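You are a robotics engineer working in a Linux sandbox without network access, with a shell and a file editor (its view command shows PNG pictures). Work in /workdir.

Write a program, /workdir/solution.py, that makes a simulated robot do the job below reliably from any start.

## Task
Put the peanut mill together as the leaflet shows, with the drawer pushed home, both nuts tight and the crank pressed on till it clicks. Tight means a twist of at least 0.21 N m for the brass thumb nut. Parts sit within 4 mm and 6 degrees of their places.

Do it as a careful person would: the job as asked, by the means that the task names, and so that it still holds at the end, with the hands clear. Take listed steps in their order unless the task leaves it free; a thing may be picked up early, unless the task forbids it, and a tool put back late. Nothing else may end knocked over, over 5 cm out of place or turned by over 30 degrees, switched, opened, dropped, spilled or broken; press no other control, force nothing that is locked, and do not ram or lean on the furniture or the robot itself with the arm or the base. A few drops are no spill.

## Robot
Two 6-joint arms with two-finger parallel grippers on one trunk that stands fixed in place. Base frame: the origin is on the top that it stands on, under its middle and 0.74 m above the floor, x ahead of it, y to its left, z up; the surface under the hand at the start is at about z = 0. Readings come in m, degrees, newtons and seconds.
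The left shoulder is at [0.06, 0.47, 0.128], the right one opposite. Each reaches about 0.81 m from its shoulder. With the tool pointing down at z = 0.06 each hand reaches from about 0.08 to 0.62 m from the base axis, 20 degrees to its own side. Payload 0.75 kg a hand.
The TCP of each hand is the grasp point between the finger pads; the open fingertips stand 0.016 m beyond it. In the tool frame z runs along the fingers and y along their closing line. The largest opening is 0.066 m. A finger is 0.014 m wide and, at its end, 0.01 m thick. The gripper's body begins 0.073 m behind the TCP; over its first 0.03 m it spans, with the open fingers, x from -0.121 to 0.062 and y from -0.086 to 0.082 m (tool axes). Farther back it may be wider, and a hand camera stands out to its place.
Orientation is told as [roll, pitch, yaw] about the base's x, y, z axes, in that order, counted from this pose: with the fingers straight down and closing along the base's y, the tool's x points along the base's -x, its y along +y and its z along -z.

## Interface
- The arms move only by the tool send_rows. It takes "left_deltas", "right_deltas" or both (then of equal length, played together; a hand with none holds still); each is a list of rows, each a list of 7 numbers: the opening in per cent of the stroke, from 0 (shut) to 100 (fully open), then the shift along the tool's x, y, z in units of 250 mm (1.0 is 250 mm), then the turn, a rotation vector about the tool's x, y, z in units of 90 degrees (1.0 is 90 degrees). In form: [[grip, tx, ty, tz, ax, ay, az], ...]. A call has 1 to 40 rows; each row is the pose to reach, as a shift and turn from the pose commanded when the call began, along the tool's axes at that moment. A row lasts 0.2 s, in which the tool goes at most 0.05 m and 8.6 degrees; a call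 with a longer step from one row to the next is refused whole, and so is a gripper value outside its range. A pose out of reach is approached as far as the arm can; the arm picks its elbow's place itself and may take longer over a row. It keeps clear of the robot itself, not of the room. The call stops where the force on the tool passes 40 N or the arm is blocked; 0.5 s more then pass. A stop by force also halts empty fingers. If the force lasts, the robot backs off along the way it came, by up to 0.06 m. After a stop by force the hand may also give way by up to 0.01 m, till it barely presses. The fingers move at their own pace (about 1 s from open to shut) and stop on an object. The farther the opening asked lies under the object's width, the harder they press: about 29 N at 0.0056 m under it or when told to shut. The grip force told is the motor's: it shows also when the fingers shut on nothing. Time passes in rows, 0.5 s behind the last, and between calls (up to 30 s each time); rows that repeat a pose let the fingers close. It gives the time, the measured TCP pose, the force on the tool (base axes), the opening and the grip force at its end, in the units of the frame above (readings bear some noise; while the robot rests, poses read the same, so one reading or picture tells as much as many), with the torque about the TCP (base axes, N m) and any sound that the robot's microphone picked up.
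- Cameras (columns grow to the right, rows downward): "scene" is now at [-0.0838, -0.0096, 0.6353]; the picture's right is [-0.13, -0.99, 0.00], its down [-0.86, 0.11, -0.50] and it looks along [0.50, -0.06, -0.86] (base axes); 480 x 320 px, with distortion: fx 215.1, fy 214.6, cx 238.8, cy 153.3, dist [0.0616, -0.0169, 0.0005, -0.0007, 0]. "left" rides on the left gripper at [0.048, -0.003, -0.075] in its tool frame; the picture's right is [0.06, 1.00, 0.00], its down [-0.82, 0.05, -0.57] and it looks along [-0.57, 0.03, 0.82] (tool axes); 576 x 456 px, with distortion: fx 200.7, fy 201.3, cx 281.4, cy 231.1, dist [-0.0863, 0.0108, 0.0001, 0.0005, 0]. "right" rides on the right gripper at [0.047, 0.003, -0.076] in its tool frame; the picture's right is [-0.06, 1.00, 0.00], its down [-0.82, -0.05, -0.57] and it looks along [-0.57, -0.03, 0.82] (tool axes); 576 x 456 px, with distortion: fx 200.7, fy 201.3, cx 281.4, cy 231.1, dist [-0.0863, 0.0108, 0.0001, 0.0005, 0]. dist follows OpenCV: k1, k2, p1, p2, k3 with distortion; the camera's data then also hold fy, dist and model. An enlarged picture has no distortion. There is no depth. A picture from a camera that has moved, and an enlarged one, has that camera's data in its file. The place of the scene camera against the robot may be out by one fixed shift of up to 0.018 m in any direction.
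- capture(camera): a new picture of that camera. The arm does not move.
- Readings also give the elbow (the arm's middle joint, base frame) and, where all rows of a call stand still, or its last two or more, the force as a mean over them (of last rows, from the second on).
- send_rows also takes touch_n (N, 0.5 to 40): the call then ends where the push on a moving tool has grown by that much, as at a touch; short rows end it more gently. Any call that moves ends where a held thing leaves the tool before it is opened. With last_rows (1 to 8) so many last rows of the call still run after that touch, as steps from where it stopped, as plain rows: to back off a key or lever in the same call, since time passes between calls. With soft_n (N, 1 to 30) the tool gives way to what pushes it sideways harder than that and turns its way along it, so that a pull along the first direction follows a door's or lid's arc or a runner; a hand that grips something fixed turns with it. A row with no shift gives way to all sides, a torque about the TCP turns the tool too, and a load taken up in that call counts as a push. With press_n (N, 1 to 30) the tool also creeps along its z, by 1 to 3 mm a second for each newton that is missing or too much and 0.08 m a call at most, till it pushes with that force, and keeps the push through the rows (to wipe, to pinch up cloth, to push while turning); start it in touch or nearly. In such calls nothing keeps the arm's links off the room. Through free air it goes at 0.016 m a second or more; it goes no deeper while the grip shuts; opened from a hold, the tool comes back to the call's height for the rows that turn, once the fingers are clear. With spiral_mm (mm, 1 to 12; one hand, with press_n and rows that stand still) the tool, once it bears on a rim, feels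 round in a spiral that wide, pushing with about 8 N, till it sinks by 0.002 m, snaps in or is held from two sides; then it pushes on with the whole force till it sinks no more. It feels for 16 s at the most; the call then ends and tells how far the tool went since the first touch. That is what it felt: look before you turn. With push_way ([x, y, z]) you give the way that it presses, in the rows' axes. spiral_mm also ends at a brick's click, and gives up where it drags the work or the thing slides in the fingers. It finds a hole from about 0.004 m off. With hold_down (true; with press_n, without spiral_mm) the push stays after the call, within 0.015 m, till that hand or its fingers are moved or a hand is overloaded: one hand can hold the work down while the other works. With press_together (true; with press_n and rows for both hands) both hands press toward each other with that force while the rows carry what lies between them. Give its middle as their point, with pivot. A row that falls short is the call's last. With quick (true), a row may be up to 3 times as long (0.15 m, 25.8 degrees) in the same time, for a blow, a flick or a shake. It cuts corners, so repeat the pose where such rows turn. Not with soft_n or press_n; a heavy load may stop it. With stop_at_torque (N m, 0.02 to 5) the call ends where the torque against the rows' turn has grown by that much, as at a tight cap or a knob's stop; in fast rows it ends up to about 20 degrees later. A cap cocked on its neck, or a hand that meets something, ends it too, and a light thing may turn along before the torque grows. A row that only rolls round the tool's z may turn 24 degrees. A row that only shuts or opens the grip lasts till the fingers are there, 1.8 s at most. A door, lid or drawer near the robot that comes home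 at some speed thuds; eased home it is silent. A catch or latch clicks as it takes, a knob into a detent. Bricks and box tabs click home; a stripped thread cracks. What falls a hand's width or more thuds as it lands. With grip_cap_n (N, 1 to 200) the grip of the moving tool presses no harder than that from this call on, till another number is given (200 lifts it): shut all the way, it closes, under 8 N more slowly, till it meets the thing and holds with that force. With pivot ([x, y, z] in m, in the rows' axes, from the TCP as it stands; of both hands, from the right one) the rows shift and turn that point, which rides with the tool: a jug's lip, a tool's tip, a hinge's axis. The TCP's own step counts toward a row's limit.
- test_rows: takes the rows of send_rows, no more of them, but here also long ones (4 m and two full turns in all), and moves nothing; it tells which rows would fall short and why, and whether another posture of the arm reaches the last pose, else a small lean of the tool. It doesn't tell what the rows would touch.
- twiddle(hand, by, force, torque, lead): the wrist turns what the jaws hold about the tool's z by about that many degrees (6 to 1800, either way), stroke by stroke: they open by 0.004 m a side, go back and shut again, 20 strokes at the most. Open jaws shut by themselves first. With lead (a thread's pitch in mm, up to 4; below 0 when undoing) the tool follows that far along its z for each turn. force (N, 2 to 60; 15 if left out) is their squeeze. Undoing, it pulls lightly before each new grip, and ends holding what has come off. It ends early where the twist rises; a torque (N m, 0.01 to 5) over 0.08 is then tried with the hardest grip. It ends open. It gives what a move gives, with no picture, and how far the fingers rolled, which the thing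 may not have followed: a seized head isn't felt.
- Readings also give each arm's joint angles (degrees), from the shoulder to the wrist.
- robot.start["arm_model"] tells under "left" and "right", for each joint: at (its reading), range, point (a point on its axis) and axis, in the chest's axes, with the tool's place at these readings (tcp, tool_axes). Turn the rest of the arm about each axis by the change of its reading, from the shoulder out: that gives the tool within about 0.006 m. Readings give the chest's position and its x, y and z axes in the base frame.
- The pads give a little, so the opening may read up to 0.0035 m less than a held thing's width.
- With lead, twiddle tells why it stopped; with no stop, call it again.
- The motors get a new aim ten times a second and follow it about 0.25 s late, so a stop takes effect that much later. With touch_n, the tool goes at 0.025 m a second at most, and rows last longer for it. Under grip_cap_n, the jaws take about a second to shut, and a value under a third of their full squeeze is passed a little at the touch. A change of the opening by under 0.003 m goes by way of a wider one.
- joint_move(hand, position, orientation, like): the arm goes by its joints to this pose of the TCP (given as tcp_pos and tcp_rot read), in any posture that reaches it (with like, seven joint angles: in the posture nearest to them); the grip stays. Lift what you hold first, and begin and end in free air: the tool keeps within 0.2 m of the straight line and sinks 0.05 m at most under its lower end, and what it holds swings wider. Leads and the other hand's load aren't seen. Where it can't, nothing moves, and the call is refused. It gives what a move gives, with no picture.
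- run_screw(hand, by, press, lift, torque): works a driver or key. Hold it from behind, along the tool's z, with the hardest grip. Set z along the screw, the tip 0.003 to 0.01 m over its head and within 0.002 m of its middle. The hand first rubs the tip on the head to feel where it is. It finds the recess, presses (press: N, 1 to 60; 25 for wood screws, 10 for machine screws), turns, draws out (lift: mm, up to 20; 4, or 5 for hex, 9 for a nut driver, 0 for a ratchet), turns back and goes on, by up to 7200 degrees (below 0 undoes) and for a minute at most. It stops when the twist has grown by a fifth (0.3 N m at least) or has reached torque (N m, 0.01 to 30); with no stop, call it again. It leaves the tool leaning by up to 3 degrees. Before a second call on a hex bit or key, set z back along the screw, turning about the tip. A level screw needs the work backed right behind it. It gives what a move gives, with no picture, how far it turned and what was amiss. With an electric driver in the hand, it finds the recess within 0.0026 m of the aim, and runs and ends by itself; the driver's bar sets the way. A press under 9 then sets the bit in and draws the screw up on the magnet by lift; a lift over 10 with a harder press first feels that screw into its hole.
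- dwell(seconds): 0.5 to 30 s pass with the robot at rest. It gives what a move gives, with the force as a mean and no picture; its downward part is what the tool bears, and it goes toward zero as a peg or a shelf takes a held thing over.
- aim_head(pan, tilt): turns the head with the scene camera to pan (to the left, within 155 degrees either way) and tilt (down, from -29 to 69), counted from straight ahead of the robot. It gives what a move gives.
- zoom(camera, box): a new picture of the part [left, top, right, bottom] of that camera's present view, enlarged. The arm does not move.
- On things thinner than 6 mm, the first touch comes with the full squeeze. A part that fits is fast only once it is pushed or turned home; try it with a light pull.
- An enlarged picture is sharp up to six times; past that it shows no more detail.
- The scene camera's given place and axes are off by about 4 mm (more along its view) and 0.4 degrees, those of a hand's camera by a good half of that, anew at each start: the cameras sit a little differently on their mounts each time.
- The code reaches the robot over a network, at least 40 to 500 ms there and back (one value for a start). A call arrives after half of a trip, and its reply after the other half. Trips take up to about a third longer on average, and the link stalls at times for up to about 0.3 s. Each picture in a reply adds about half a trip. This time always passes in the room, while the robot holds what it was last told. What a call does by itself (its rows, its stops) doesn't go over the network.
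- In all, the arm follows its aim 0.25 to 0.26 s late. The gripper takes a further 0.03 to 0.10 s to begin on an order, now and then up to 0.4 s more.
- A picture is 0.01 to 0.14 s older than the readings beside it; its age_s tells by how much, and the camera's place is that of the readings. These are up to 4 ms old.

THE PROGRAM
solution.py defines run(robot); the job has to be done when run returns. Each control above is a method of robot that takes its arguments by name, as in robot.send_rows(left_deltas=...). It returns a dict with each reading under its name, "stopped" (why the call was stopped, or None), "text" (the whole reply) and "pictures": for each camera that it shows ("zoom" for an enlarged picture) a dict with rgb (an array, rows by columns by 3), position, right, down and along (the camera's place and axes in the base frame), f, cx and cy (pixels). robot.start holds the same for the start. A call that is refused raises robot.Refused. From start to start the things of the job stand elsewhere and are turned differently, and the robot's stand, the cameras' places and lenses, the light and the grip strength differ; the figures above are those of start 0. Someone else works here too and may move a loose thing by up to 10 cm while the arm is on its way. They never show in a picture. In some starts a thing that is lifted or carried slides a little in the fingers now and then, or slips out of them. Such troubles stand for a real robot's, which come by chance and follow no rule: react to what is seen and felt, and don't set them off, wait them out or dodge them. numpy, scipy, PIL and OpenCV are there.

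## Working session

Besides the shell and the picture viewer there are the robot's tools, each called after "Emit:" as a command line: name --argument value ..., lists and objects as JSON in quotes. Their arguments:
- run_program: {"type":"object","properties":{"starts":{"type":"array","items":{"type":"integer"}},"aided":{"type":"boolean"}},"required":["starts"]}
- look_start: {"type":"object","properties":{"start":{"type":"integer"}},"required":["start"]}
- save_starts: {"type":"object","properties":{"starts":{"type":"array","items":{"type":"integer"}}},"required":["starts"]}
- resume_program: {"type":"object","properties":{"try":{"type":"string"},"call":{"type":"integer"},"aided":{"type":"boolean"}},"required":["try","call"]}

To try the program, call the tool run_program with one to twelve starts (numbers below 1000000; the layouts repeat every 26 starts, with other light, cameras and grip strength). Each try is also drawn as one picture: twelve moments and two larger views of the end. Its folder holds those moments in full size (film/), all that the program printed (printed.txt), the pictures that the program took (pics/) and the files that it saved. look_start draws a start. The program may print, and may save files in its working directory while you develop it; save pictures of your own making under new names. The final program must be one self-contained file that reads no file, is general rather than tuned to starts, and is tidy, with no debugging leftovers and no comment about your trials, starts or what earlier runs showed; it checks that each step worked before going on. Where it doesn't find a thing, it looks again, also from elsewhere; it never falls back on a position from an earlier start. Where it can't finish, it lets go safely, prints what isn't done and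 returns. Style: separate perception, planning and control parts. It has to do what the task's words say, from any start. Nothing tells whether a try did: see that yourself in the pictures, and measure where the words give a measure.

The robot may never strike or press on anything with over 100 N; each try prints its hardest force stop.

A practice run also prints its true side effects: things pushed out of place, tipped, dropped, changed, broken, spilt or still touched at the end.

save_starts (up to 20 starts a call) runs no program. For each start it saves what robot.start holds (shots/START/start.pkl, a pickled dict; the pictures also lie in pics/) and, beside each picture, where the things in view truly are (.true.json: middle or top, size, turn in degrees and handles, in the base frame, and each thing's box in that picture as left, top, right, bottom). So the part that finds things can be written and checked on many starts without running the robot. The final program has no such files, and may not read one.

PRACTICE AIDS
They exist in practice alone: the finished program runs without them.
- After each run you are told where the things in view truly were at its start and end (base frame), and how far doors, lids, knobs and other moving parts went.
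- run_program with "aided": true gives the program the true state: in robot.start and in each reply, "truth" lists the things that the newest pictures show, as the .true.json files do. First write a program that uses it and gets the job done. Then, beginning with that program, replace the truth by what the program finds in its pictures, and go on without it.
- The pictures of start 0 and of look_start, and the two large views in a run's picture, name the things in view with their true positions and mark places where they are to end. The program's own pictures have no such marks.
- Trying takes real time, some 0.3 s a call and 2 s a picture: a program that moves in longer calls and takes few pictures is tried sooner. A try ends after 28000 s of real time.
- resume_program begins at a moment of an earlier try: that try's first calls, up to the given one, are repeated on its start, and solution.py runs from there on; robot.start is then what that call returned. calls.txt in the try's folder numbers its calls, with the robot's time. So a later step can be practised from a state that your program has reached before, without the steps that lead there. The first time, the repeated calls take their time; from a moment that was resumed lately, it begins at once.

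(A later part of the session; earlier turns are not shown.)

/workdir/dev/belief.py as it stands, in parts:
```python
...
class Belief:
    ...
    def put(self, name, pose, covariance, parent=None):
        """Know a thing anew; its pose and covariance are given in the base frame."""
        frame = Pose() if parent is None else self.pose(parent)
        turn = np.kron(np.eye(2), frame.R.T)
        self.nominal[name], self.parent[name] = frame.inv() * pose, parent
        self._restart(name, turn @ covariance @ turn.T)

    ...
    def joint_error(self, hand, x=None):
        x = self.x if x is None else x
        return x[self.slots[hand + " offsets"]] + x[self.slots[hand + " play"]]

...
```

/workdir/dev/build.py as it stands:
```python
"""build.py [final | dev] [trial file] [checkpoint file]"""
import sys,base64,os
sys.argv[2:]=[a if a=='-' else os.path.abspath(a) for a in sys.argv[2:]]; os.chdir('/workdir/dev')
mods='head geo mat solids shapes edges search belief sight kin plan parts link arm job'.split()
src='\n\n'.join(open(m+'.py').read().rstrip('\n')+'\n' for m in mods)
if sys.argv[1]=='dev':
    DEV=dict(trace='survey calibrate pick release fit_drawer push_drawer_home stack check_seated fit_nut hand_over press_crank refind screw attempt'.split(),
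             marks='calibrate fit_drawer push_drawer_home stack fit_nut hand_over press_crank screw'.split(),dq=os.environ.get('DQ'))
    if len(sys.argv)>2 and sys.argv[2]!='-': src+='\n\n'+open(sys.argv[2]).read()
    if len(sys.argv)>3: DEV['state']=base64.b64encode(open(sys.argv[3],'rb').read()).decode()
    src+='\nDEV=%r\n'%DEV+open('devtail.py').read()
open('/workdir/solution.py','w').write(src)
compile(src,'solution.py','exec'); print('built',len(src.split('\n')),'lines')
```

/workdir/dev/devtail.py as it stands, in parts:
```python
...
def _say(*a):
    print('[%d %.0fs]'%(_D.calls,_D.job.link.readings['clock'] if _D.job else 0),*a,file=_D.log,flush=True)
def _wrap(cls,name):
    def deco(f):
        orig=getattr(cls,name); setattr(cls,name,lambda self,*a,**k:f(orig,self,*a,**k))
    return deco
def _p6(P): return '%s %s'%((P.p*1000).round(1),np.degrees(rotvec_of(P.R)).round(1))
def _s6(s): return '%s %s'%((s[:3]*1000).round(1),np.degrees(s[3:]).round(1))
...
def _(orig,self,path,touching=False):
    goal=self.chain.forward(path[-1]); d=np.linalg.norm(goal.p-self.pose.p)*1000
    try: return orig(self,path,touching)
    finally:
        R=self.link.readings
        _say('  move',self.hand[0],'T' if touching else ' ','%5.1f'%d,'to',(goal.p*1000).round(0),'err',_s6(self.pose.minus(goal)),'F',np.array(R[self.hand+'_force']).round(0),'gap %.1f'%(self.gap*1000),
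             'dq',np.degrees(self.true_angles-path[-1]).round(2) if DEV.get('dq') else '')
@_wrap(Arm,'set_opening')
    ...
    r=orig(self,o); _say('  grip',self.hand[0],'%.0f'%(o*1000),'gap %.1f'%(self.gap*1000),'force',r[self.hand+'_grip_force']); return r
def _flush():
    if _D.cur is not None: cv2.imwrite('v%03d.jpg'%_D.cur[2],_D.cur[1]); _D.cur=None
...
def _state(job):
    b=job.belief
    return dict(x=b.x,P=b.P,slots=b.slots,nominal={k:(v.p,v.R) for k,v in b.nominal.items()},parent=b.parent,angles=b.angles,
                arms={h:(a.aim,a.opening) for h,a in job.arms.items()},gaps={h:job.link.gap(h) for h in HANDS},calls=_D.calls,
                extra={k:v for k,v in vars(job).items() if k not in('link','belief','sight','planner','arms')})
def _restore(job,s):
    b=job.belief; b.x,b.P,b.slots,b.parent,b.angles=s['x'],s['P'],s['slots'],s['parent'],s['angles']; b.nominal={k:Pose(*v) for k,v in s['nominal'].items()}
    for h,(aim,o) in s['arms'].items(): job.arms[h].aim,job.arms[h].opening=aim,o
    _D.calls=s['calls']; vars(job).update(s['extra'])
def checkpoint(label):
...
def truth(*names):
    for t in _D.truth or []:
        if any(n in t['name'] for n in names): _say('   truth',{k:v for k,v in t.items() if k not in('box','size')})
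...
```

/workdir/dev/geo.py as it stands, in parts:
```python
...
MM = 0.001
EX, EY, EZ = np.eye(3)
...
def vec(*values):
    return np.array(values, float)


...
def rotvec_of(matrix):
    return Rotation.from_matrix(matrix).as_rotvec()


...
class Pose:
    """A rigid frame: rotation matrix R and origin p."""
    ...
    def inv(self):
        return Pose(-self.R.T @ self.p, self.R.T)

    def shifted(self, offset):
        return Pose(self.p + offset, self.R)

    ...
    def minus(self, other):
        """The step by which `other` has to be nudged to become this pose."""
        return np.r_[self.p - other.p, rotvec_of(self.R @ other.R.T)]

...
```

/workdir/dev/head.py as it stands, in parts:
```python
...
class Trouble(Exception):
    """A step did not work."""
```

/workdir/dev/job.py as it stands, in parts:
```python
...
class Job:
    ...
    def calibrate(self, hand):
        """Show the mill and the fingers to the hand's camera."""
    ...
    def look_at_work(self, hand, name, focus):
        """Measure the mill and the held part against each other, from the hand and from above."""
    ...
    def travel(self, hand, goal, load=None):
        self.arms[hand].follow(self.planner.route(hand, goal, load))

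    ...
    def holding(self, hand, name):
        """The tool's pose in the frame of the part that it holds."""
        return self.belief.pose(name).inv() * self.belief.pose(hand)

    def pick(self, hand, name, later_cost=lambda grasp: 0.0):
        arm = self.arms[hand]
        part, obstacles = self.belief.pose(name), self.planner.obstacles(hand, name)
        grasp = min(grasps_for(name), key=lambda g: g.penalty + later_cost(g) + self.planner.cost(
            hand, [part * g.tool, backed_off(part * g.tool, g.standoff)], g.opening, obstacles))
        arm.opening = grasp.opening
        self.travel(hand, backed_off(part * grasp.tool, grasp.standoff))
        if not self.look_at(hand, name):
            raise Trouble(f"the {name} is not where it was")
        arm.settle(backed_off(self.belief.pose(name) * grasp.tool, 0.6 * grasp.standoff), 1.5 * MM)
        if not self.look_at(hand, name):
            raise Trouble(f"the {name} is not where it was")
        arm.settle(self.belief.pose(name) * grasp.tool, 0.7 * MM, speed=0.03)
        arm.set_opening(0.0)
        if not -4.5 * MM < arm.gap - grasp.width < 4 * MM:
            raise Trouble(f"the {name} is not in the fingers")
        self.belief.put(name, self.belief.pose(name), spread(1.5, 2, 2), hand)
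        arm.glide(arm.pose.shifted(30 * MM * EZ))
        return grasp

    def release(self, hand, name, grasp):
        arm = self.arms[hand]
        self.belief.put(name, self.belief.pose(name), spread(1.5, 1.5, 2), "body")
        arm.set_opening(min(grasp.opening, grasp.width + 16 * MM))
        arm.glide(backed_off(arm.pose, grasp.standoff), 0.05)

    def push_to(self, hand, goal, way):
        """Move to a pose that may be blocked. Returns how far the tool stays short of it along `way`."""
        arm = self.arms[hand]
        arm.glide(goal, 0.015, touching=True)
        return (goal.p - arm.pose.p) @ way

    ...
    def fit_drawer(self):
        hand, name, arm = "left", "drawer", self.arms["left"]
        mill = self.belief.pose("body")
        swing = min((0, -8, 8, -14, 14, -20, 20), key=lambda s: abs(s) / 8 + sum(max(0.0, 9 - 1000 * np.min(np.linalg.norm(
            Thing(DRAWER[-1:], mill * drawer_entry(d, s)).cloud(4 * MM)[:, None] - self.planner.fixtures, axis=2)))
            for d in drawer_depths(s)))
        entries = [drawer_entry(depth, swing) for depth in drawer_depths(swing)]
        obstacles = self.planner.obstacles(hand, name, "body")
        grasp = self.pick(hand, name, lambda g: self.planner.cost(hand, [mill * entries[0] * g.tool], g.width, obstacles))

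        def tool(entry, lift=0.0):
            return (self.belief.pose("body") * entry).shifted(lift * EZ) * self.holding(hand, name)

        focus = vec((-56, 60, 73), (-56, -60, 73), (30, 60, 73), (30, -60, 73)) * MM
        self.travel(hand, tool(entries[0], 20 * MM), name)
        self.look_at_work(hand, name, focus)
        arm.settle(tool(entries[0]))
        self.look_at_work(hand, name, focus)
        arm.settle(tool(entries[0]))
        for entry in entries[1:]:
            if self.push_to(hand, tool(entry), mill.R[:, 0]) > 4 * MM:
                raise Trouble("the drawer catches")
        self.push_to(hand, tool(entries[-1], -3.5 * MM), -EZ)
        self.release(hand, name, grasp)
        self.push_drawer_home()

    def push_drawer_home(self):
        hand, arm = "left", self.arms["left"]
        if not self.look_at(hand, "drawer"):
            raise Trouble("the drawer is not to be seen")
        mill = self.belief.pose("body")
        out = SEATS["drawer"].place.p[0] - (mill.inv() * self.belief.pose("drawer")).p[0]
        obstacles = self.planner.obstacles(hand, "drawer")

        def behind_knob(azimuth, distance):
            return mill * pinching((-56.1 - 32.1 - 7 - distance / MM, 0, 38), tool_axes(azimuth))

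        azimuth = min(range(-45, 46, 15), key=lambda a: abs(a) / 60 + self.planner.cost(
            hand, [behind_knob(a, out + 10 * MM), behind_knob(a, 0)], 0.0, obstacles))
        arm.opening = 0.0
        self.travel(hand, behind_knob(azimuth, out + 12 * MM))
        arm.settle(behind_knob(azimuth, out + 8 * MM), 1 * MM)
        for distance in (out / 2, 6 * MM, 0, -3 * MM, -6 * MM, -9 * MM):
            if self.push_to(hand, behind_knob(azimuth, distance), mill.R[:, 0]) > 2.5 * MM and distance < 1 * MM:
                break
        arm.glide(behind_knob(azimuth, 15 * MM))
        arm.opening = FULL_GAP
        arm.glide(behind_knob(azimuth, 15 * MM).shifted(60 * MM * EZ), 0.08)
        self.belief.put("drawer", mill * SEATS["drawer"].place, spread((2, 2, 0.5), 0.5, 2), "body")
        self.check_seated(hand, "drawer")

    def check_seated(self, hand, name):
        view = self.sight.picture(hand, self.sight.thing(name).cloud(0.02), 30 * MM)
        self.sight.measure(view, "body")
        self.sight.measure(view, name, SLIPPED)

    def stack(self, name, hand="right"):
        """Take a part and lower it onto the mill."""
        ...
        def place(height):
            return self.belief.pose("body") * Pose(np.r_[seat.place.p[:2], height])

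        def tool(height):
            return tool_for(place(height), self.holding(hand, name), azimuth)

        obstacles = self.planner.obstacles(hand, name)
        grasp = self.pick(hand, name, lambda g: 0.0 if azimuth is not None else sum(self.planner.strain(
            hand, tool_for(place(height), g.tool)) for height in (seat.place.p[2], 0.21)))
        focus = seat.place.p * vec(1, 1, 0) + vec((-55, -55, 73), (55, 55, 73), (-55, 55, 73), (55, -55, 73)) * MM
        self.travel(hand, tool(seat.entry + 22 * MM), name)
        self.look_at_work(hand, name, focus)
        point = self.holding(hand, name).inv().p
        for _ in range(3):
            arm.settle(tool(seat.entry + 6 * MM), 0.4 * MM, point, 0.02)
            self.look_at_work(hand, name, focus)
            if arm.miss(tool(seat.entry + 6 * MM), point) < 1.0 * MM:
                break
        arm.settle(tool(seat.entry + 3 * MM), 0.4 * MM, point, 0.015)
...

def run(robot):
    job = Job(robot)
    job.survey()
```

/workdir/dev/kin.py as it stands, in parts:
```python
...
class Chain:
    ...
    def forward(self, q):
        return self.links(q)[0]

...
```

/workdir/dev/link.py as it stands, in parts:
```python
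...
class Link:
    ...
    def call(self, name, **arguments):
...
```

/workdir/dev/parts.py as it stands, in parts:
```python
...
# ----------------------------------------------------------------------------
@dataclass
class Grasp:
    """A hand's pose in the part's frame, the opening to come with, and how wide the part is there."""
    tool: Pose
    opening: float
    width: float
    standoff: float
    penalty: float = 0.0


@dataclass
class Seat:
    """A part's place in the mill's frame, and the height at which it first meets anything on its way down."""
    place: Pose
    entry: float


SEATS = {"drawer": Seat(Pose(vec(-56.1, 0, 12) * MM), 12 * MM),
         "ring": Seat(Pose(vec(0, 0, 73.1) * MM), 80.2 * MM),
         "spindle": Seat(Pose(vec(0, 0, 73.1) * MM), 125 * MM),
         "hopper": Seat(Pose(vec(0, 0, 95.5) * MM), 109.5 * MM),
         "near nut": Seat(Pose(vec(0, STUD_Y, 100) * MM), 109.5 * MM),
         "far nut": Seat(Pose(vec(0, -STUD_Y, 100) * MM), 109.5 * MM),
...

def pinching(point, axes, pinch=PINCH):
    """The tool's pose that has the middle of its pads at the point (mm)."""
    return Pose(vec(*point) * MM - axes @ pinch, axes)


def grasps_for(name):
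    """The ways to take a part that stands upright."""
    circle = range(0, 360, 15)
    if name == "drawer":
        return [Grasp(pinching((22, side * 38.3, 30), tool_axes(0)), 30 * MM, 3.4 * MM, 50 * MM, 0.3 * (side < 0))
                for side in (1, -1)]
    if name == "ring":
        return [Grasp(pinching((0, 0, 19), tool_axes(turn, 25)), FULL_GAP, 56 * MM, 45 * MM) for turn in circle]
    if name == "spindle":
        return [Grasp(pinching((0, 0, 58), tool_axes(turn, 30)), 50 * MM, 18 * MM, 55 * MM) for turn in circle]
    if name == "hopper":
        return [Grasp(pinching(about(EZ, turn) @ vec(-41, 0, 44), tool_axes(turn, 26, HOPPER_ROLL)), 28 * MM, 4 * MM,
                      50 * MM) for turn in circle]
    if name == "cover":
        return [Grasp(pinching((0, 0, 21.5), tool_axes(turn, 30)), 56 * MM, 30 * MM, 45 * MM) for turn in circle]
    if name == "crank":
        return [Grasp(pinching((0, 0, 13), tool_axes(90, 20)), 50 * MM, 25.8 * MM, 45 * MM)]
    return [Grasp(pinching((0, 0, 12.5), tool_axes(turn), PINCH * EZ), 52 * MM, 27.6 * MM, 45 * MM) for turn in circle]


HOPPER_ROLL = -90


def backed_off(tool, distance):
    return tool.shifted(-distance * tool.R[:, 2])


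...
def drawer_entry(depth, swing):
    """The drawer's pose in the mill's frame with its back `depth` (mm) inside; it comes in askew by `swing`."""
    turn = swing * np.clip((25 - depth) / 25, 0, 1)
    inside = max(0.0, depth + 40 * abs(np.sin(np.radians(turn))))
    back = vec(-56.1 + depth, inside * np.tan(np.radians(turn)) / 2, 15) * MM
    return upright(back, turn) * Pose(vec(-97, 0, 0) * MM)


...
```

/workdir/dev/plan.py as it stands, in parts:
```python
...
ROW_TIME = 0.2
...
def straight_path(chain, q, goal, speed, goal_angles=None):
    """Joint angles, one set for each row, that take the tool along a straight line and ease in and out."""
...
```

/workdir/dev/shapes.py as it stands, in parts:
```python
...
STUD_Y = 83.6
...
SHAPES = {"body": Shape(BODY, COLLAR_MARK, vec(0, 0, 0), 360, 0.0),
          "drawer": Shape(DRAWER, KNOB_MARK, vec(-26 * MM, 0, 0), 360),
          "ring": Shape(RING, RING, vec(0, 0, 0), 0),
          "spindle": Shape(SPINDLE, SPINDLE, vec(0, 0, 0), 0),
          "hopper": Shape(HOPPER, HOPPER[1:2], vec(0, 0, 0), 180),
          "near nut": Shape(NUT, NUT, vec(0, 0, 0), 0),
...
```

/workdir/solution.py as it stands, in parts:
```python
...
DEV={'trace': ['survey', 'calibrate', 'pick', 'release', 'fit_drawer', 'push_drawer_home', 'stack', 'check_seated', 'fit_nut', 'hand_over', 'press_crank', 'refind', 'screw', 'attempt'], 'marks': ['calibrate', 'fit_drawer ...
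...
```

```bash
cd /workdir/dev; cat > arm.py <<'EOF'
# ----------------------------------------------------------------------------
# Control: moving an arm
# ----------------------------------------------------------------------------
FULL_GAP = 66 * MM
DEAD_BAND = np.radians([0.34, 0.5, 0.42, 0.14, 0.2, 0.22])
TREMOR = np.radians(0.17)


class Friction:
    """How far the command has to lead each soft joint: a sag, plus a dead band in the direction of travel.

    Both are learnt from the moves in free air, by one small Kalman filter for each joint.
    """

    def __init__(self):
        self.sag, self.band = np.zeros(6), DEAD_BAND.copy()
        self.P = np.array([np.diag([band, 0.3 * band]) ** 2 for band in DEAD_BAND])

    def loosen(self, sag, band=0.0):
        self.P[:, 0, 0] += sag ** 2
        self.P[:, 1, 1] += band ** 2

    def learn(self, lead, sense):
        H = np.c_[np.ones(6), sense]
        PH = np.einsum("jab,jb->ja", self.P, H)
        gain = PH / (np.sum(H * PH, 1) + (TREMOR * (3 - 2 * np.abs(sense))) ** 2)[:, None]
        step = gain * (lead - self.sag - sense * self.band)[:, None]
        self.sag = self.sag + step[:, 0]
        self.band = np.clip(self.band + step[:, 1], 0.4 * DEAD_BAND, 2 * DEAD_BAND)
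        self.P -= gain[:, :, None] * PH[:, None, :]


class Arm:
    """One arm. Poses given to it are true ones: it allows for the joints' offsets and for their friction."""

    def __init__(self, link, hand):
        self.link, self.hand = link, hand
        self.belief, self.chain = link.belief, link.chains[hand]
        self.friction, self.sense = Friction(), np.zeros(6)
        self.aim = self.angles.copy()
        self.opening = FULL_GAP

    @property
    def angles(self):
        return self.belief.angles[self.hand]

    @property
    def true_angles(self):
        return self.angles + self.belief.joint_error(self.hand)

    @property
    def pose(self):
        return self.belief.pose(self.hand)

    @property
    def gap(self):
        return self.link.gap(self.hand)

    def send(self, poses, **options):
        """Send rows, given as poses relative to the commanded pose."""
        grip = float(np.clip(100 * self.opening / FULL_GAP, 0, 100))
        rows = [[grip, *map(float, pose.p / 0.25), *map(float, rotvec_of(pose.R) / (np.pi / 2))] for pose in poses]
        return self.link.call("send_rows", **{self.hand + "_deltas": rows}, **options)

    def set_opening(self, opening):
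        self.opening = opening
        self.friction.loosen(0.3 * DEAD_BAND)
        return self.send([Pose()] * 2)

    def forget_aim(self):
        """After a call in which the robot has changed the command by itself."""
        self.friction.sag = np.zeros(6)
        self.friction.loosen(DEAD_BAND)
        self.aim = self.angles + self.sense * self.friction.band

    def follow(self, path, touching=False):
        """Go through the true joint angles of the path."""
        targets = np.array(path) - self.belief.joint_error(self.hand)
        friction, before, commands = self.friction, self.angles.copy(), []
        for previous, target in zip([before, *targets], targets):
            self.sense = np.clip(self.sense + (target - previous) / (0.4 * TREMOR), -1, 1)
            commands.append(target + friction.sag + self.sense * friction.band)
        commands = self._subdivided(commands) + commands[-1:]
        for first in range(0, len(commands), 40):
            part, origin = commands[first:first + 40], self.chain.forward(self.aim).inv()
            reply = self.send([origin * self.chain.forward(q) for q in part])
            self.aim = part[-1]
            if reply["stopped"]:
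                self.forget_aim()
                raise Trouble(f"the {self.hand} arm was stopped: {reply['stopped']}")
        moved = np.linalg.norm(self.angles - before)
        friction.loosen(0.015 * moved, 0.2 * moved * DEAD_BAND)
        if not touching:
            friction.learn(self.aim - self.angles, self.sense)
        return reply

    def _subdivided(self, commands):
        """The commands with more put between them where a step would be too long for one row."""
        result = []
        for a, b in zip([self.aim, *commands], commands):
            step = self.chain.forward(b).minus(self.chain.forward(a))
            pieces = int(max(np.linalg.norm(step[:3]) / 0.042, np.linalg.norm(step[3:]) / 0.13)) + 1
            result += list(np.linspace(a, b, pieces + 1)[1:])
        return result

    def glide(self, *goals, speed=0.04, touching=False):
        """Move the tool in straight lines through the goals, at about that many metres a second."""
        path = [self.true_angles]
        for goal in goals:
            path += straight_path(self.chain, path[-1], goal, speed)
        return self.follow(path[1:], touching)

    def miss(self, goal, point=(0, 0, 0)):
        """How far a point of the tool is from its place (m), a turn counting by its effect at 40 mm."""
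        pose = self.pose
        return np.hypot(np.linalg.norm(pose(point) - goal(point)), 0.04 * np.linalg.norm(goal.minus(pose)[3:]))

    def settle(self, goal, tolerance=1.3 * MM, point=(0, 0, 0), speed=0.04):
        """Move to a pose in free air and correct it a few times."""
        for _ in range(4):
            if self.miss(goal, point) > tolerance:
                self.glide(goal, speed=speed)

    def press(self, way, force, seconds=1.0, **options):
        """Let the tool creep along `way` (base axes) until it pushes with that force."""
        push_way = [float(v) for v in self.chain.forward(self.aim).R.T @ way]
        rows = [Pose()] * int(np.clip(seconds / ROW_TIME, 2, 40))
        reply = self.send(rows, press_n=force, push_way=push_way, **options)
        self.forget_aim()
        return reply
EOF
python3 - <<'EOF'
import re
s=open('/workdir/dev/devtail.py').read()
s=s.replace("arms={h:(a.aim,a.opening) for h,a in job.arms.items()}","arms={h:(a.aim,a.opening,a.sense,vars(a.friction)) for h,a in job.arms.items()}")
s=s.replace("    for h,(aim,o) in s['arms'].items(): job.arms[h].aim,job.arms[h].opening=aim,o\n",
"""    for h,v in s['arms'].items():
        a=job.arms[h]; a.aim,a.opening=v[:2]
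        if len(v)>2: a.sense=v[2]; vars(a.friction).update(v[3])
""")
s=s.replace("'dq',np.degrees(self.true_angles-path[-1]).round(2) if DEV.get('dq') else '')","*(('dq',np.degrees(self.true_angles-path[-1]).round(2),np.degrees(self.friction.band).round(2)) if DEV.get('dq') else ()))")
s=s.replace("def _flush():","""@_wrap(Arm,'press')
def _(orig,self,way,force,*a,**k):
    P=self.pose; t=self.link.readings['clock']; r=orig(self,way,force,*a,**k)
    _say('  press',self.hand[0],force,k,'moved',_s6(self.pose.minus(P)),'F',np.array(r[self.hand+'_force']).round(0),'%.1fs'%(r['clock']-t),*[(n,_p6(self.belief.pose('body').inv()*self.belief.pose(n))) for n,p in self.belief.parent.items() if p==self.hand and n in SHAPES]); return r
def _flush():""",1)
open('/workdir/dev/devtail.py','w').write(s)
s=open('/workdir/dev/job.py').read()
s=s.replace("backed_off(arm.pose, grasp.standoff), 0.05)","backed_off(arm.pose, grasp.standoff), speed=0.05)").replace("arm.glide(goal, 0.015, touching=True)","arm.glide(goal, speed=0.015, touching=True)").replace("shifted(60 * MM * EZ), 0.08)","shifted(60 * MM * EZ), speed=0.08)")
s=s.replace("grasp.standoff), 1.5 * MM)","grasp.standoff), 3 * MM)").replace("grasp.tool, 0.7 * MM, speed=0.03)","grasp.tool, speed=0.03)").replace("out + 8 * MM), 1 * MM)","out + 8 * MM), 2 * MM)")
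a=s.index("        self.travel(hand, tool(seat.entry + 22 * MM), name)"); b=s.index("def run(robot)")
s=s[:a]+'''        self.travel(hand, tool(seat.entries[0] + 22 * MM), name)
        self.look_at_work(hand, name, focus)
        point = self.holding(hand, name).inv().p
        for entry in seat.entries:
            for _ in range(3):
                arm.glide(tool(entry + 12 * MM), tool(entry + 6 * MM), speed=0.03)
                self.look_at_work(hand, name, focus)
                if arm.miss(tool(self.height(name)), point) < 1.5 * MM:
                    break
            arm.glide(tool(entry + 5 * MM), tool(entry - 3 * MM), speed=0.015, touching=True)
        for _ in range(3):
            arm.press(-EZ, 4, (self.height(name) - seat.place.p[2]) / 0.014 + 1)
            if self.height(name) > seat.place.p[2] + 3 * MM:
                arm.press(-EZ, 8, spiral_mm=4)
            self.look_at_work(hand, name, focus)
            if self.height(name) < seat.place.p[2] + 3 * MM:
                break
        self.release(hand, name, grasp)
        self.check_seated(hand, name)

    def height(self, name):
        return (self.belief.pose("body").inv() * self.belief.pose(name)).p[2]


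'''+s[b:]
s=s.replace('''        self.belief.put("drawer", mill * SEATS''','''        self.belief.put("drawer", mill * SEATS''')
s=s.replace("tool(entries[-1], -3.5 * MM)","tool(entries[-1], -3 * MM)")
open('/workdir/dev/job.py','w').write(s)
s=open('/workdir/dev/parts.py').read()
a=s.index('@dataclass\nclass Seat'); b=s.index('def pinching')
s=s[:a]+'''@dataclass
class Seat:
    """A part's place in the mill's frame, and the heights at which it meets something on its way down."""
    place: Pose
    entries: tuple


def seat_at(place, *entries):
    return Seat(Pose(vec(*place) * MM), tuple(vec(*entries) * MM))


SEATS = {"drawer": seat_at((-56.1, 0, 14)),
         "ring": seat_at((0, 0, 74), 80.2),
         "spindle": seat_at((0, 0, 74), 125),
         "hopper": seat_at((0, 0, 95.5), 192, 109.5),
         "near nut": seat_at((0, STUD_Y, 100), 109.5),
         "far nut": seat_at((0, -STUD_Y, 100), 109.5),
         "cover": seat_at((0, 0, 144.5), 192, 176),
         "crank": seat_at((0, 0, 175), 192)}


'''+s[b:]
s=s.replace("HOPPER_ROLL = -90\n\n\n","").replace("HOPPER_ROLL","-90").replace("/ 2, 15) * MM","/ 2, 16.5) * MM")
open('/workdir/dev/parts.py','w').write(s)
EOF
cat > /tmp/tr.py <<'EOF'
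def trial(robot):
    job=Job(robot)
    job.calibrate('right')
    for n in ('ring','spindle','hopper'):
        job.stack(n); job.link.call('capture',camera='scene'); truth(n)
EOF
cd /workdir; DQ=1 python3 dev/build.py dev /tmp/tr.py runs/007_start0/ck49.bin
```

```text
built 1605 lines
```

Emit:
resume_program --try "007_start0" --call 49 --aided true

```text
start 0: the program ran to its end; ended at 564 s after 108 calls; force stops 0; side effects: none; picture: runs/012_start0/film.png
truly, at the start (base frame, m): peanut mill body middle [0.223, 0.069, 0.063], turned -90.0 degrees; mill drawer middle [0.256, 0.291, 0.027], turned -88.0 degrees; grinding ring middle [0.053, -0.169, 0.015], turned -88.0 degrees; grinding spindle middle [0.157, -0.315, 0.063], turned -88.0 degrees; mill hopper middle [0.253, -0.221, 0.032], turned -88.0 degrees; hopper cover middle [0.152, -0.195, 0.017], turned -88.0 degrees; brass thumb nut middle [0.138, 0.319, 0.013], turned -88.0 degrees; brass thumb nut middle [0.14, 0.255, 0.013], turned -88.0 degrees; mill crank middle [0.065, -0.286, 0.031], turned -88.0 degrees; finished pastry roll middle [0.465, 0.44, 0.014], turned -87.0 degrees; small brown tray middle [0.495, 0.44, 0.011], turned -90.0 degrees; finished pastry roll middle [0.523, 0.44, 0.014], turned -94.0 degrees; peanut mill leaflet middle [0.507, -0.04, 0.133], turned -92.0 degrees; mill parts tray middle [0.153, -0.235, 0.017], turned -88.0 degrees; drawer tray middle [0.224, 0.289, 0.007], turned -88.0 degrees; large pastry sheet middle [0.444, -0.42, 0.016]
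truly, at the end (base frame, m): peanut mill body middle [0.223, 0.069, 0.063], turned -90.0 degrees; mill drawer middle [0.21, 0.067, 0.037], turned -90.0 degrees; grinding ring middle [0.232, 0.068, 0.085], turned -10.0 degrees; grinding spindle middle [0.232, 0.069, 0.135], turned 175.0 degrees; mill hopper middle [0.232, 0.068, 0.124], turned -90.0 degrees; hopper cover middle [0.152, -0.195, 0.017], turned -88.0 degrees; brass thumb nut middle [0.138, 0.319, 0.013], turned -88.0 degrees; brass thumb nut middle [0.14, 0.255, 0.013], turned -88.0 degrees; mill crank middle [0.065, -0.286, 0.031], turned -88.0 degrees; drawer tray middle [0.224, 0.289, 0.007], turned -88.0 degrees; finished pastry roll middle [0.465, 0.44, 0.014], turned -87.0 degrees; small brown tray middle [0.495, 0.44, 0.011], turned -90.0 degrees; mill parts tray middle [0.153, -0.235, 0.017], turned -88.0 degrees; finished pastry roll middle [0.523, 0.44, 0.014], turned -94.0 degrees; peanut mill leaflet middle [0.507, -0.04, 0.133], turned -92.0 degrees
```

```bash
cd /workdir/runs/012_start0; sed 's/ dq.*//; s/ f[0-9]* [0-9.]*s$//; s/  */ /g; s/\[ /[/g' log.txt | grep -v "see scene body" | cut -c1-260; tail -3 <(grep dq log.txt)
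```

```text
[49 152s] === checkpoint 49 calibrate ['right'] offsets [-0.5 0.3 -0.6 0.3 -0.3 -6.1] [0. 0. 0. 0. 0. 0.]
[50 157s] move r 380.4 to [219. 8. 190.] err [-0.8 -2.6 -4.6] [-1.4 -0.7 0.1] F [-2. -8. -2.] gap 66.0
[51 157s] see right right OK 1.00/84 moved [0.5 1.6 -1.9] [0. 0. -0.] 
[51 157s] see right body OK 0.79/881 moved [-9.8 2.4 -1.6] [-0.2 1.6 0.7] 
[51 157s] === checkpoint 51 stack ['ring'] offsets [-0.7 0.1 -0.4 0.3 -0.4 -6.1] [-0.1 -0.4 0.5 -1.5 -0.7 0.4]
[51 157s] --- pick ['right', 'ring']
[52 167s] move r 282.0 to [36. -174. 73.] err [1.8 -2.3 -2.2] [-0.4 -0.1 -0.2] F [0. 1. 3.] gap 66.0
[53 167s] see right ring OK 0.85/252 moved [1.4 0.9 0.3] [0. 0.1 -0.1] in mill [-181.7 -240. 4.1] [-0. 0. 0.2]
[54 170s] move r 16.2 to [45. -173. 57.] err [0.1 0.8 -0.4] [0.5 -0.2 -0. ] F [-0. 1. 2.] gap 66.0
[55 170s] see right ring OK 0.77/253 moved [0.1 -0. 0.1] [-0.1 0. -0.1] in mill [-181.7 -240. 4.2] [-0. 0. 0.1]
[56 174s] move r 26.7 to [56. -173. 32.] err [0.5 1. 1. ] [-0. 0. -0.4] F [-0. 1. 4.] gap 66.0
[57 176s] move r 1.6 to [56. -173. 32.] err [0.1 0. -0.2] [-0. -0.1 -0.1] F [-1. 4. -1.] gap 66.0
[58 178s] grip r 0 gap 55.7 force 29.0
[59 180s] move r 30.0 to [56. -173. 62.] err [-0.7 -1.2 -1.1] [0.1 0.2 -0.3] F [0. 0. -6.] gap 55.7
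[60 190s] move r 309.7 to [239. 65. 130.] err [-0.2 -1.1 0. ] [0.2 -0.1 0.9] F [0. 1. 0.] gap 55.7
[61 190s] see right body OK 0.78/345 moved [-0.1 -0.6 0.5] [-0. -0.2 0.1] 
[61 190s] see right ring OK 0.87/168 moved [0. -0.5 0.1] [-0.1 -0. 0. ] in mill [0.4 -0.1 102. ] [0. -0.1 72.3]
[62 190s] see scene ring FAIL 0.55/9 0.55/9 moved [0. 0. -0.] [-0. -0. -0.] in mill [0.4 -0.1 102. ] [0. -0.1 72.3]
[63 198s] move r 15.8 to [239. 65. 114.] err [0.8 0.9 -0.6] [-0.1 0.1 -0.1] F [1. 1. 1.] gap 55.7
[64 198s] see right body OK 0.75/359 moved [-0.2 -0.2 0.5] [0. -0. 0.] 
[64 198s] see right ring OK 0.74/159 moved [-0. -0. 0.] [-0. 0. -0.] in mill [1. 1.6 85.1] [-0.1 0.2 71.6]
[65 198s] see scene ring FAIL 0.44/9 0.54/11 moved [0. 0. -0.] [-0. -0. -0.] in mill [1. 1.6 85.1] [-0.1 0.2 71.6]
[66 204s] move r 2.3 to [239. 65. 114.] err [0.1 -0. -4.6] [-0.5 -0. -0.1] F [2. 3. 0.] gap 55.7
[67 204s] see right body OK 0.74/355 moved [0. -0. -0.1] [0. -0. 0.] 
[67 204s] see right ring OK 0.63/158 0.64/158 moved [0. -0. 0.] [0. 0. -0.] in mill [0.1 0.4 81.9] [-0.5 0.4 71.5]
[68 204s] see scene ring FAIL 0.10/10 0.63/13 moved [0. 0. -0.] [0. -0. -0.] in mill [0.1 0.4 81.9] [-0.5 0.4 71.5]
[69 211s] move r T 4.8 to [239. 65. 105.] err [0.5 1.6 4.1] [0.2 -0.3 -0.1] F [0. 0. 5.] gap 55.7
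[70 213s] press r 4 {} moved [0.1 0.1 -0. ] [0. 0.1 0. ] F [-0. -0. 4.] 2.3s ('ring', '[0.7 1.9 81.3] [0.1 -0.3 71.6]')
[71 230s] send_rows {'press_n': 8, 'push_way': [0.40929464819954997, -0.019950754802146607, 0.9121841142762956], 'spiral_mm': 4} stopped in row 5 (right hand): it sank and bears again, or is held from two sides; the commanded pose is now the measured one the r
[71 230s] press r 8 {'spiral_mm': 4} moved [-1.7 -3.4 -9.9] [1.2 -0.4 -0.3] F [-1. -2. -1.] 17.3s ('ring', '[-0.8 -1. 71.5] [0.9 -1.4 71.3]')
[72 230s] see right body OK 0.82/374 moved [-0.1 -0.3 0.1] [-0. -0. 0.] 
[72 230s] see right ring OK 0.25/111 0.76/113 moved [-0.4 -1.3 2.9] [-0.4 -0. -0. ] in mill [-0.8 -1.6 74.5] [0.4 -1.2 71.3]
[73 230s] see scene ring OK 0.61/19 0.77/21 moved [-0. 0.9 0.1] [-0.4 -0. -0. ] in mill [-0.8 -0.8 74.6] [0.1 -1. 71.3]
[73 230s] --- release ['right', 'ring']
[74 238s] grip r 66 gap 66.3 force 0.0
[75 240s] move r 45.0 to [232. 45. 139.] err [0.7 -0. 3.9] [0.4 -0.3 -0. ] F [2. 6. 0.] gap 66.3
[75 240s] --- check_seated ['right', 'ring']
[76 240s] see right body OK 0.88/408 moved [0.2 0.1 -0.2] [-0. -0. -0.] 
[76 240s] see right ring OK 0.79/166 moved [-0.1 -1.2 0. ] [-0.2 0.4 0. ] in mill [-0.8 -1.9 74.6] [0.1 -0.5 71.3]
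[77 240s] capture {'camera': 'scene'} None taken
[77 240s] truth {'name': 'grinding ring', 'centre': [0.232, 0.068, 0.085], 'yaw': -10.0, 'tilt': 0, 'foot_top_z': [0.074, 0.096]}
[77 240s] === checkpoint 77 stack ['spindle'] offsets [-0.8 0.1 -0.4 0.3 -0.3 -6.2] [-0. -0.2 0.3 -1.4 -0.6 0.6]
[77 240s] --- pick ['right', 'spindle']
[78 253s] move r 390.5 to [183. -341. 119.] err [-3. 2.9 -1.4] [1.9 0.3 -0.6] F [1. -0. 2.] gap 49.8
[79 253s] see right spindle OK 0.82/135 moved [-3.4 2. 0.3] [0.1 0.2 0.1] in mill [-77.2 -385.8 5.1] [-0. -0. 0.2]
[80 257s] move r 19.9 to [174. -332. 100.] err [-1.5 1.8 0.4] [0.1 -0.2 0.9] F [1. -1. 2.] gap 49.8
[81 257s] see right spindle OK 0.83/135 moved [-0.2 0.2 0. ] [-0. -0.1 0.2] in mill [-77.3 -385.7 5.2] [-0. -0. 0.4]
[82 261s] move r 32.5 to [162. -320. 72.] err [1. 1.8 1.4] [0.2 -0.1 0.6] F [1. -0. 3.] gap 49.8
[83 263s] move r 2.5 to [162. -320. 72.] err [0.5 1.4 1.5] [0.3 -0.4 0.4] F [2. 0. -0.] gap 49.8
[84 264s] move r 2.1 to [162. -320. 72.] err [-0.7 0. -0.9] [-0.1 0.2 -0. ] F [0. -0. 2.] gap 49.8
[85 266s] grip r 0 gap 17.2 force 28.7
[86 268s] move r 30.0 to [161. -320. 101.] err [-0.1 -1.1 0.6] [-0. -0.1 0.1] F [-1. 0. -5.] gap 17.2
[87 277s] move r 409.4 to [238. 65. 213.] err [1.3 -0.1 3.7] [0. -0.9 -1. ] F [-3. -8. -5.] gap 17.2
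[88 277s] see right body OK 0.86/308 moved [0. -0.2 -1. ] [-0.1 0. -0. ] 
[88 277s] see right spindle OK 0.65/102 0.83/102 moved [-0.3 1.7 -3.5] [-0.1 0.5 -0. ] in mill [2.2 2.1 148.3] [0.1 -0.5 -63.6]
[89 277s] see scene spindle FAIL 0.99/11 moved [0. 0. -0.] [-0. 0. -0.] in mill [2.2 2.1 148.3] [0.1 -0.4 -63.6]
[90 284s] move r 17.5 to [238. 64. 200.] err [-0.6 1.2 -2.9] [-0.3 -0. -0.1] F [1. 4. 1.] gap 17.2
[91 284s] see right body OK 0.87/342 moved [-0.2 0. 0.3] [0. 0. -0.] 
[91 284s] see right spindle OK 0.87/102 moved [-0.1 0. -0. ] [0. 0. 0.] in mill [-0.7 1.4 128.3] [-0.3 -0.2 -62.9]
[92 284s] see scene spindle FAIL 0.94/11 moved [-0. 0. -0.] [0. 0. 0.] in mill [-0.7 1.4 128.3] [-0.3 -0.2 -62.9]
[93 290s] move r 3.3 to [238. 64. 200.] err [-0.8 -0.1 -5.3] [-0.6 0.2 0.2] F [1. 6. -0.] gap 17.2
[94 290s] see right body OK 0.86/333 moved [-0. 0.1 0.1] [0. 0. -0.] 
[94 290s] see right spindle OK 0.87/102 moved [-0. -0. -0.] [-0. 0. -0.] in mill [-0.9 -0.2 125.8] [-0.7 -0.2 -62.7]
[95 290s] see scene spindle FAIL 0.98/11 moved [0. 0. -0.] [-0. 0. 0.] in mill [-0.9 -0.2 125.8] [-0.7 -0.2 -62.7]
[96 296s] move r T 3.9 to [238. 64. 191.] err [0.6 -0.5 -3.4] [-0.2 0.4 -0.4] F [0. 3. 1.] gap 17.2
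[97 301s] press r 4 {} moved [-0.6 -0.3 -25.9] [0.3 -0.1 0. ] F [-2. -2. 2.] 4.9s ('spindle', '[-0.4 -0.8 92.7] [-0.1 0.4 -63.2]')
[98 320s] send_rows {'press_n': 8, 'push_way': [0.48548015639244274, -0.029830945581367632, 0.8737385950242161], 'spiral_mm': 4} None the right tool went since the first touch: [-0.0011, -0.0006, -0.0003]
[98 320s] press r 8 {'spiral_mm': 4} moved [-1.2 -0.5 -15. ] [2.6 -1.6 -0.6] F [4. 6. 8.] 18.5s ('spindle', '[0.4 1.8 77.9] [3.1 0.4 -63.8]')
[99 320s] see right body OK 0.89/324 moved [0.1 -0.1 0.8] [0. -0. 0.] 
[99 320s] see right spindle OK 0.84/82 moved [-0. -0. 0.] [-0.1 0. -0. ] in mill [0.4 2.3 77.4] [3. 0.3 -63.8]
[100 320s] see scene spindle OK 0.84/21 moved [-0. 0. -0.] [-0.2 0.1 0. ] in mill [0.4 2.3 77.4] [2.7 0.3 -63.8]
[101 325s] press r 4 {} moved [-0.1 -0.5 -0.3] [0. -0. 0.] F [3. 7. 2.] 5.4s ('spindle', '[0.3 1.8 77.1] [2.8 0.3 -63.8]')
[102 342s] send_rows {'press_n': 8, 'push_way': [0.5306460566088196, -0.015824909786357, 0.8474457710294879], 'spiral_mm': 4} None the right tool went since the first touch: [0.0005, 0.0014, -0.0001]
[102 342s] press r 8 {'spiral_mm': 4} moved [0.2 1.2 -0. ] [-1.3 0.4 -1.2] F [-2. -18. 12.] 17.5s ('spindle', '[0.2 1.4 76.9] [1.4 -0.2 -65. ]')
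[103 342s] see right body OK 0.88/324 moved [-0.3 -0.3 -0.2] [-0. 0. 0.] 
[103 342s] see right spindle OK 0.90/83 moved [-0. -0. 0.] [-0. 0. 0.] in mill [0.7 2. 77.2] [1.5 -0.2 -65. ]
[104 342s] see scene spindle FAIL 0.76/19 moved [0. -0. -0.] [0. -0. 0.] in mill [0.7 2. 77.2] [1.5 -0.2 -65. ]
[105 348s] press r 4 {} moved [0.1 0. -0.1] [-0.6 0.2 -0.1] F [1. -13. 4.] 5.6s ('spindle', '[0.5 1.4 77. ] [0.8 -0.4 -65.1]')
[106 365s] send_rows {'press_n': 8, 'push_way': [0.5007541405209834, -0.012557396251469795, 0.8654984705650697], 'spiral_mm': 4} None the right tool went since the first touch: [-0.0009, -0.001, -0.0001]
[106 365s] press r 8 {'spiral_mm': 4} moved [-0.8 -1. -0.2] [1.4 -0.5 -1.3] F [4. 1. 10.] 17.3s ('spindle', '[0.4 2. 77. ] [2.4 -0. -66.4]')
[107 365s] see right body OK 0.89/315 moved [0. 0. 0.2] [0. -0. -0.] 
[107 365s] see right spindle OK 0.86/83 moved [-0. -0. 0.] [-0. 0. 0.] in mill [0.4 2.5 77.1] [2.3 -0.1 -66.3]
[108 365s] see scene spindle FAIL 0.87/18 moved [0. 0. -0.] [-0. -0. 0.] in mill [0.4 2.5 77.1] [2.3 -0.1 -66.3]
[108 365s] --- release ['right', 'spindle']
[109 371s] grip r 34 gap 34.5 force 0.1
[110 374s] move r 55.0 to [225. 36. 192.] err [-16.2 1.7 -14.2] [-1.8 1.3 1.3] F [2. 6. 0.] gap 34.5
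[110 374s] --- check_seated ['right', 'spindle']
[111 374s] see right body OK 0.89/408 moved [0.5 0.3 -0.1] [0. -0. -0.] 
[111 374s] see right spindle OK 0.72/94 moved [0.1 0. 0.3] [-0.2 -0. -0. ] in mill [0.6 2.6 77.4] [2.2 -0.2 -66.3]
[112 374s] capture {'camera': 'scene'} None taken
[112 374s] truth {'name': 'grinding spindle', 'centre': [0.232, 0.069, 0.135], 'yaw': 176.0, 'tilt': 0, 'foot_top_z': [0.076, 0.194]}
[112 374s] === checkpoint 112 stack ['hopper'] offsets [-0.8 -0. -0.2 0.3 -0.3 -6.2] [0.1 -0.1 0.1 -1.5 -0.6 0.7]
[112 374s] --- pick ['right', 'hopper']
[113 384s] move r 330.0 to [224. -283. 101.] err [0.3 -0.4 4.6] [0.4 -1.1 0.6] F [2. 4. 0.] gap 28.4
[114 384s] see right hopper OK 0.78/351 moved [-1.8 0.7 -0.6] [-0. 0.1 0.2] in mill [19.4 -291.4 4.8] [-0. -0.1 2.7]
[115 389s] move r 24.7 to [228. -274. 83.] err [0.2 -1.3 -3.7] [-0.4 0.4 0.3] F [0. -0. 1.] gap 28.4
[116 390s] move r 3.9 to [228. -274. 83.] err [2.1 2.6 2.6] [0.3 0.1 -0.2] F [0. -1. -3.] gap 28.4
[117 392s] move r 4.2 to [228. -274. 83.] err [0. 0.8 0.8] [0.2 0.1 -0.2] F [3. 3. 0.] gap 28.4
[118 392s] see right hopper OK 0.86/330 moved [-0.3 -0. -0.2] [-0. -0. 0.] in mill [19.4 -291.4 4.8] [-0. -0.1 2.7]
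[119 396s] move r 30.6 to [234. -263. 56.] err [-0.8 0.3 0. ] [0.2 0.2 -0. ] F [-1. -0. 3.] gap 28.4
[120 397s] grip r 0 gap 6.0 force 29.3
[121 399s] move r 30.0 to [233. -262. 86.] err [-2.5 -1.1 -2.8] [-0.6 0.2 0.4] F [1. -1. -6.] gap 4.7
[122 409s] move r 345.9 to [214. 31. 266.] err [-0.2 0.8 -4.8] [-0.1 -0. -0.4] F [-1. -8. -5.] gap 4.7
[123 409s] see right body OK 0.80/237 moved [-0.2 0.1 -0.4] [-0. 0. -0.] 
[123 409s] see right hopper OK 0.29/284 0.72/261 moved [4.7 6.2 8.6] [6.8 -8.4 2.8] in mill [4.5 7.1 218.6] [6.6 -8.5 2.4]
[124 409s] see scene hopper OK 0.59/191 0.80/197 moved [-1.4 1.7 1.6] [0.8 0.1 0.2] in mill [3.1 8.8 220.1] [7.4 -8.3 2.6]
[125 421s] move r 13.1 to [215. 30. 249.] err [2.4 0.8 2.2] [0.1 0.2 -0.5] F [2. 4. 1.] gap 4.7
[126 421s] see right body OK 0.66/186 0.69/165 moved [-1.1 -0.5 -1.4] [-0.2 0.1 0.1] 
[126 421s] see right hopper OK 0.58/260 0.81/261 moved [1.4 -1.8 -1.1] [-0.7 -0.3 -0.4] in mill [3.9 -0.8 200.4] [-0.6 -0.2 -0.8]
[127 421s] see scene hopper OK 0.68/123 0.88/127 moved [-1.4 -0.4 0.9] [0.5 0.5 1.7] in mill [2.5 -1.2 201.3] [-0.1 0.3 0.9]
[128 432s] move r 5.1 to [214. 33. 249.] err [-0.2 0.2 -1.6] [-0.2 0. 0.3] F [1. 6. 2.] gap 4.7
[129 432s] see right body OK 0.91/119 moved [0.3 0. -0.2] [-0. -0. 0.] 
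[129 432s] see right hopper OK 0.69/261 moved [0.4 -0. -0. ] [-0.4 0.3 -0.4] in mill [-0.8 0.8 196.4] [-0.8 0.2 -0. ]
[130 432s] see scene hopper OK 0.80/101 moved [-0.1 -0.1 -0. ] [0. -0. 0.] in mill [-0.9 0.8 196.3] [-0.8 0.2 -0. ]
[131 438s] move r T 8.1 to [214. 32. 240.] err [0.4 0.9 -8.1] [-0.7 0.1 0.1] F [4. 9. 2.] gap 4.7
[132 443s] move r 65.4 to [214. 32. 167.] err [0.8 0.5 -2.6] [-0.2 -0.1 -0. ] F [1. 5. 4.] gap 4.7
[133 443s] see right body OK 0.88/219 moved [-0.1 -0.2 0.3] [-0. -0. -0.] 
[133 443s] see right hopper OK 0.49/253 0.75/253 moved [1.2 0.7 -0.3] [0.5 -1.1 -1.3] in mill [2. 1.5 112.3] [0.2 -1.2 -1.3]
[134 443s] see scene hopper OK 0.41/157 0.88/163 moved [-1.8 1.4 0.6] [0.5 0.3 0.4] in mill [0.2 2.9 112.9] [0.7 -0.9 -0.9]
[135 451s] move r 4.5 to [215. 31. 167.] err [-1.1 -0.6 -1.8] [0.1 0.1 0.2] F [-1. 1. 1.] gap 4.7
[136 451s] see right body OK 0.73/229 moved [-0.2 0.3 0.1] [0. 0. 0.] 
[136 451s] see right hopper OK 0.56/252 0.78/251 moved [1.6 -1.5 -0.8] [-0.7 -0.2 -0.3] in mill [0.3 -1.6 112.5] [-0.7 -0.2 -0.1]
[137 451s] see scene hopper OK 0.52/164 0.84/169 moved [-3.4 0.3 -1.3] [-0. 0.7 0.4] in mill [-3.1 -1.4 111.3] [-0.7 0.5 0.3]
[138 461s] move r 4.4 to [217. 31. 169.] err [1. 0.8 -4.9] [-0.3 0. -0.2] F [2. 6. 2.] gap 4.7
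[139 461s] see right body OK 0.88/220 moved [-0.1 0.1 -0.1] [-0. 0. 0.] 
[139 461s] see right hopper OK 0.29/256 0.76/254 moved [3.4 0.1 1.7] [0.5 -0.8 -0.3] in mill [4.2 1.3 112.2] [0.2 -0.8 -0.5]
[140 461s] see scene hopper OK 0.41/161 0.87/167 moved [-1.8 1.3 0.7] [0.5 0.2 0.3] in mill [2.5 2.5 112.8] [0.7 -0.5 -0.2]
[141 471s] move r T 6.3 to [216. 31. 158.] err [-0.1 0.3 7.7] [0.5 0.1 0.1] F [-1. 1. 11.] gap 4.2
[142 474s] press r 4 {} moved [-0.2 -0.4 -0. ] [-0.1 0.1 0. ] F [-0. -1. 4.] 3.1s ('hopper', '[-0.5 0.3 114.4] [0.4 0.2 0.1]')
[143 491s] send_rows {'press_n': 8, 'push_way': [0.07850891438648025, 0.22772932647872318, 0.9705543283213995], 'spiral_mm': 4} None the right tool went since the first touch: [-0.0022, -0.0003, -0.0016]
[143 491s] press r 8 {'spiral_mm': 4} moved [-2.2 -0.5 -1.7] [0.6 -0.2 0.2] F [-5. -8. 8.] 17.5s ('hopper', '[-2.7 0.5 113.1] [1. 0. 0.3]')
[144 491s] see right body OK 0.78/239 moved [-0. -0.1 0.1] [-0. 0. -0.] 
[144 491s] see right hopper OK 0.25/248 0.71/275 moved [6.3 -1.4 -0.7] [-0.8 -4.9 -1.5] in mill [3.3 -0. 112.8] [0.2 -5. -1.1]
[145 491s] see scene hopper OK 0.48/162 0.84/168 moved [-1.5 1.6 0.6] [0.4 0.4 0.3] in mill [1.8 1.6 113.5] [0.7 -4.6 -0.8]
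[146 501s] press r 4 {} moved [1. 0.1 -0.3] [-0.4 0.2 -0. ] F [-3. -6. 6.] 9.9s ('hopper', '[2.6 1.3 112.8] [0.2 -4.3 -0.9]')
[147 518s] send_rows {'press_n': 8, 'push_way': [0.08026072099554572, 0.2293888246339583, 0.9700200945332661], 'spiral_mm': 4} stopped in row 5 (right hand): it sank and bears again, or is held from two sides; the commanded pose is now the measured one the rig
[147 518s] press r 8 {'spiral_mm': 4} moved [-3.8 -4.1 -10. ] [0.3 -0.1 -0.3] F [0. -0. 1.] 17.4s ('hopper', '[-0.8 -2.8 103. ] [0.5 -4.5 -1.2]')
[148 518s] see right body OK 0.85/210 moved [-0.3 0.1 0. ] [-0. 0. -0.] 
[148 518s] see right hopper OK 0.51/262 0.86/260 moved [2.7 1.6 2.9] [4.3 -2.1 -0.4] in mill [1.3 -0.6 106.1] [4.8 -6.5 -1.8]
[149 518s] see scene hopper OK 0.45/174 0.80/174 moved [-0.2 1.7 -0.2] [0.3 -0.1 1.2] in mill [1.1 1.1 105.9] [5.2 -6.5 -0.7]
[150 529s] press r 4 {} moved [0.7 -0.7 -0.1] [0.3 0. -0. ] F [-0. -1. 4.] 10.3s ('hopper', '[1.8 0.6 106. ] [5.4 -6.5 -0.7]')
[151 546s] send_rows {'press_n': 8, 'push_way': [0.08352053291768974, 0.23782287193274057, 0.9677110117007082], 'spiral_mm': 4} None the right tool went since the first touch: [-0.0014, -0.0005, -0.0032]
[151 546s] press r 8 {'spiral_mm': 4} moved [-1.5 -0.5 -3.2] [1.4 -1.2 1.4] F [-2. -5. 10.] 17.6s ('hopper', '[0.3 2. 104.4] [6.9 -7.7 0.7]')
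[152 546s] see right body OK 0.74/224 moved [-0.2 0. 0. ] [0. 0. -0.] 
[152 546s] see right hopper OK 0.47/223 0.72/274 moved [-0.7 -4.9 -3.9] [-5.4 1.6 -1.2] in mill [-0.9 -2.1 100.7] [1.4 -6.2 -0.2]
[153 546s] see scene hopper OK 0.54/178 0.83/180 moved [-0. 1.7 -0.2] [0.4 -0.3 1. ] in mill [-0.9 -0.3 100.5] [1.9 -6.4 0.8]
[153 546s] --- release ['right', 'hopper']
[154 556s] grip r 20 gap 20.9 force 0.1
[155 559s] move r 50.0 to [203. 13. 199.] err [-3.5 2.7 -9.9] [-1.3 0.5 0.2] F [1. 4. -1.] gap 20.9
[155 559s] --- check_seated ['right', 'hopper']
[156 559s] see right body OK 0.78/383 moved [0.3 0.1 -0.3] [-0. -0. -0.] 
[156 559s] see right hopper OK 0.57/289 0.89/262 moved [-0.4 -1.4 -2.4] [-1.7 5.9 -0.9] in mill [-1.3 -1.8 98.1] [0.2 -0.5 -0.1]
[157 559s] capture {'camera': 'scene'} None taken
[157 559s] truth {'name': 'mill hopper', 'centre': [0.232, 0.068, 0.124], 'yaw': -90.0, 'tilt': 0, 'foot_top_z': [0.096, 0.151]}
[157 559s] truth {'name': 'hopper cover', 'centre': [0.152, -0.195, 0.017], 'yaw': -88.0, 'tilt': 0, 'foot_top_z': [0.004, 0.03]}
[157 559s] === checkpoint 157 end offsets [-0.8 -0.1 -0.1 0.3 -0.3 -6.3] [0.1 -0.1 0. -1.5 -0.5 0.7]
[157 559s] real time 781
[138 461s]   move r     4.4 to [217.  31. 169.] err [ 1.   0.8 -4.9] [-0.3  0.  -0.2] F [2. 6. 2.] gap 4.7 dq [-0.04  0.5   0.09 -0.14 -0.31  0.2 ] [0.38 0.51 0.56 0.1  0.16 0.24]
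[141 471s]   move r T   6.3 to [216.  31. 158.] err [-0.1  0.3  7.7] [0.5 0.1 0.1] F [-1.  1. 11.] gap 4.2 dq [-0.09 -0.4  -0.76  0.31  0.71 -0.26] [0.38 0.51 0.56 0.1  0.16 0.24]
[155 559s]   move r    50.0 to [203.  13. 199.] err [-3.5  2.7 -9.9] [-1.3  0.5  0.2] F [ 1.  4. -1.] gap 20.9 dq [ 0.43  1.39 -0.45  0.11  0.48  0.21] [0.37 0.53 0.55 0.1  0.13 0.25]
```

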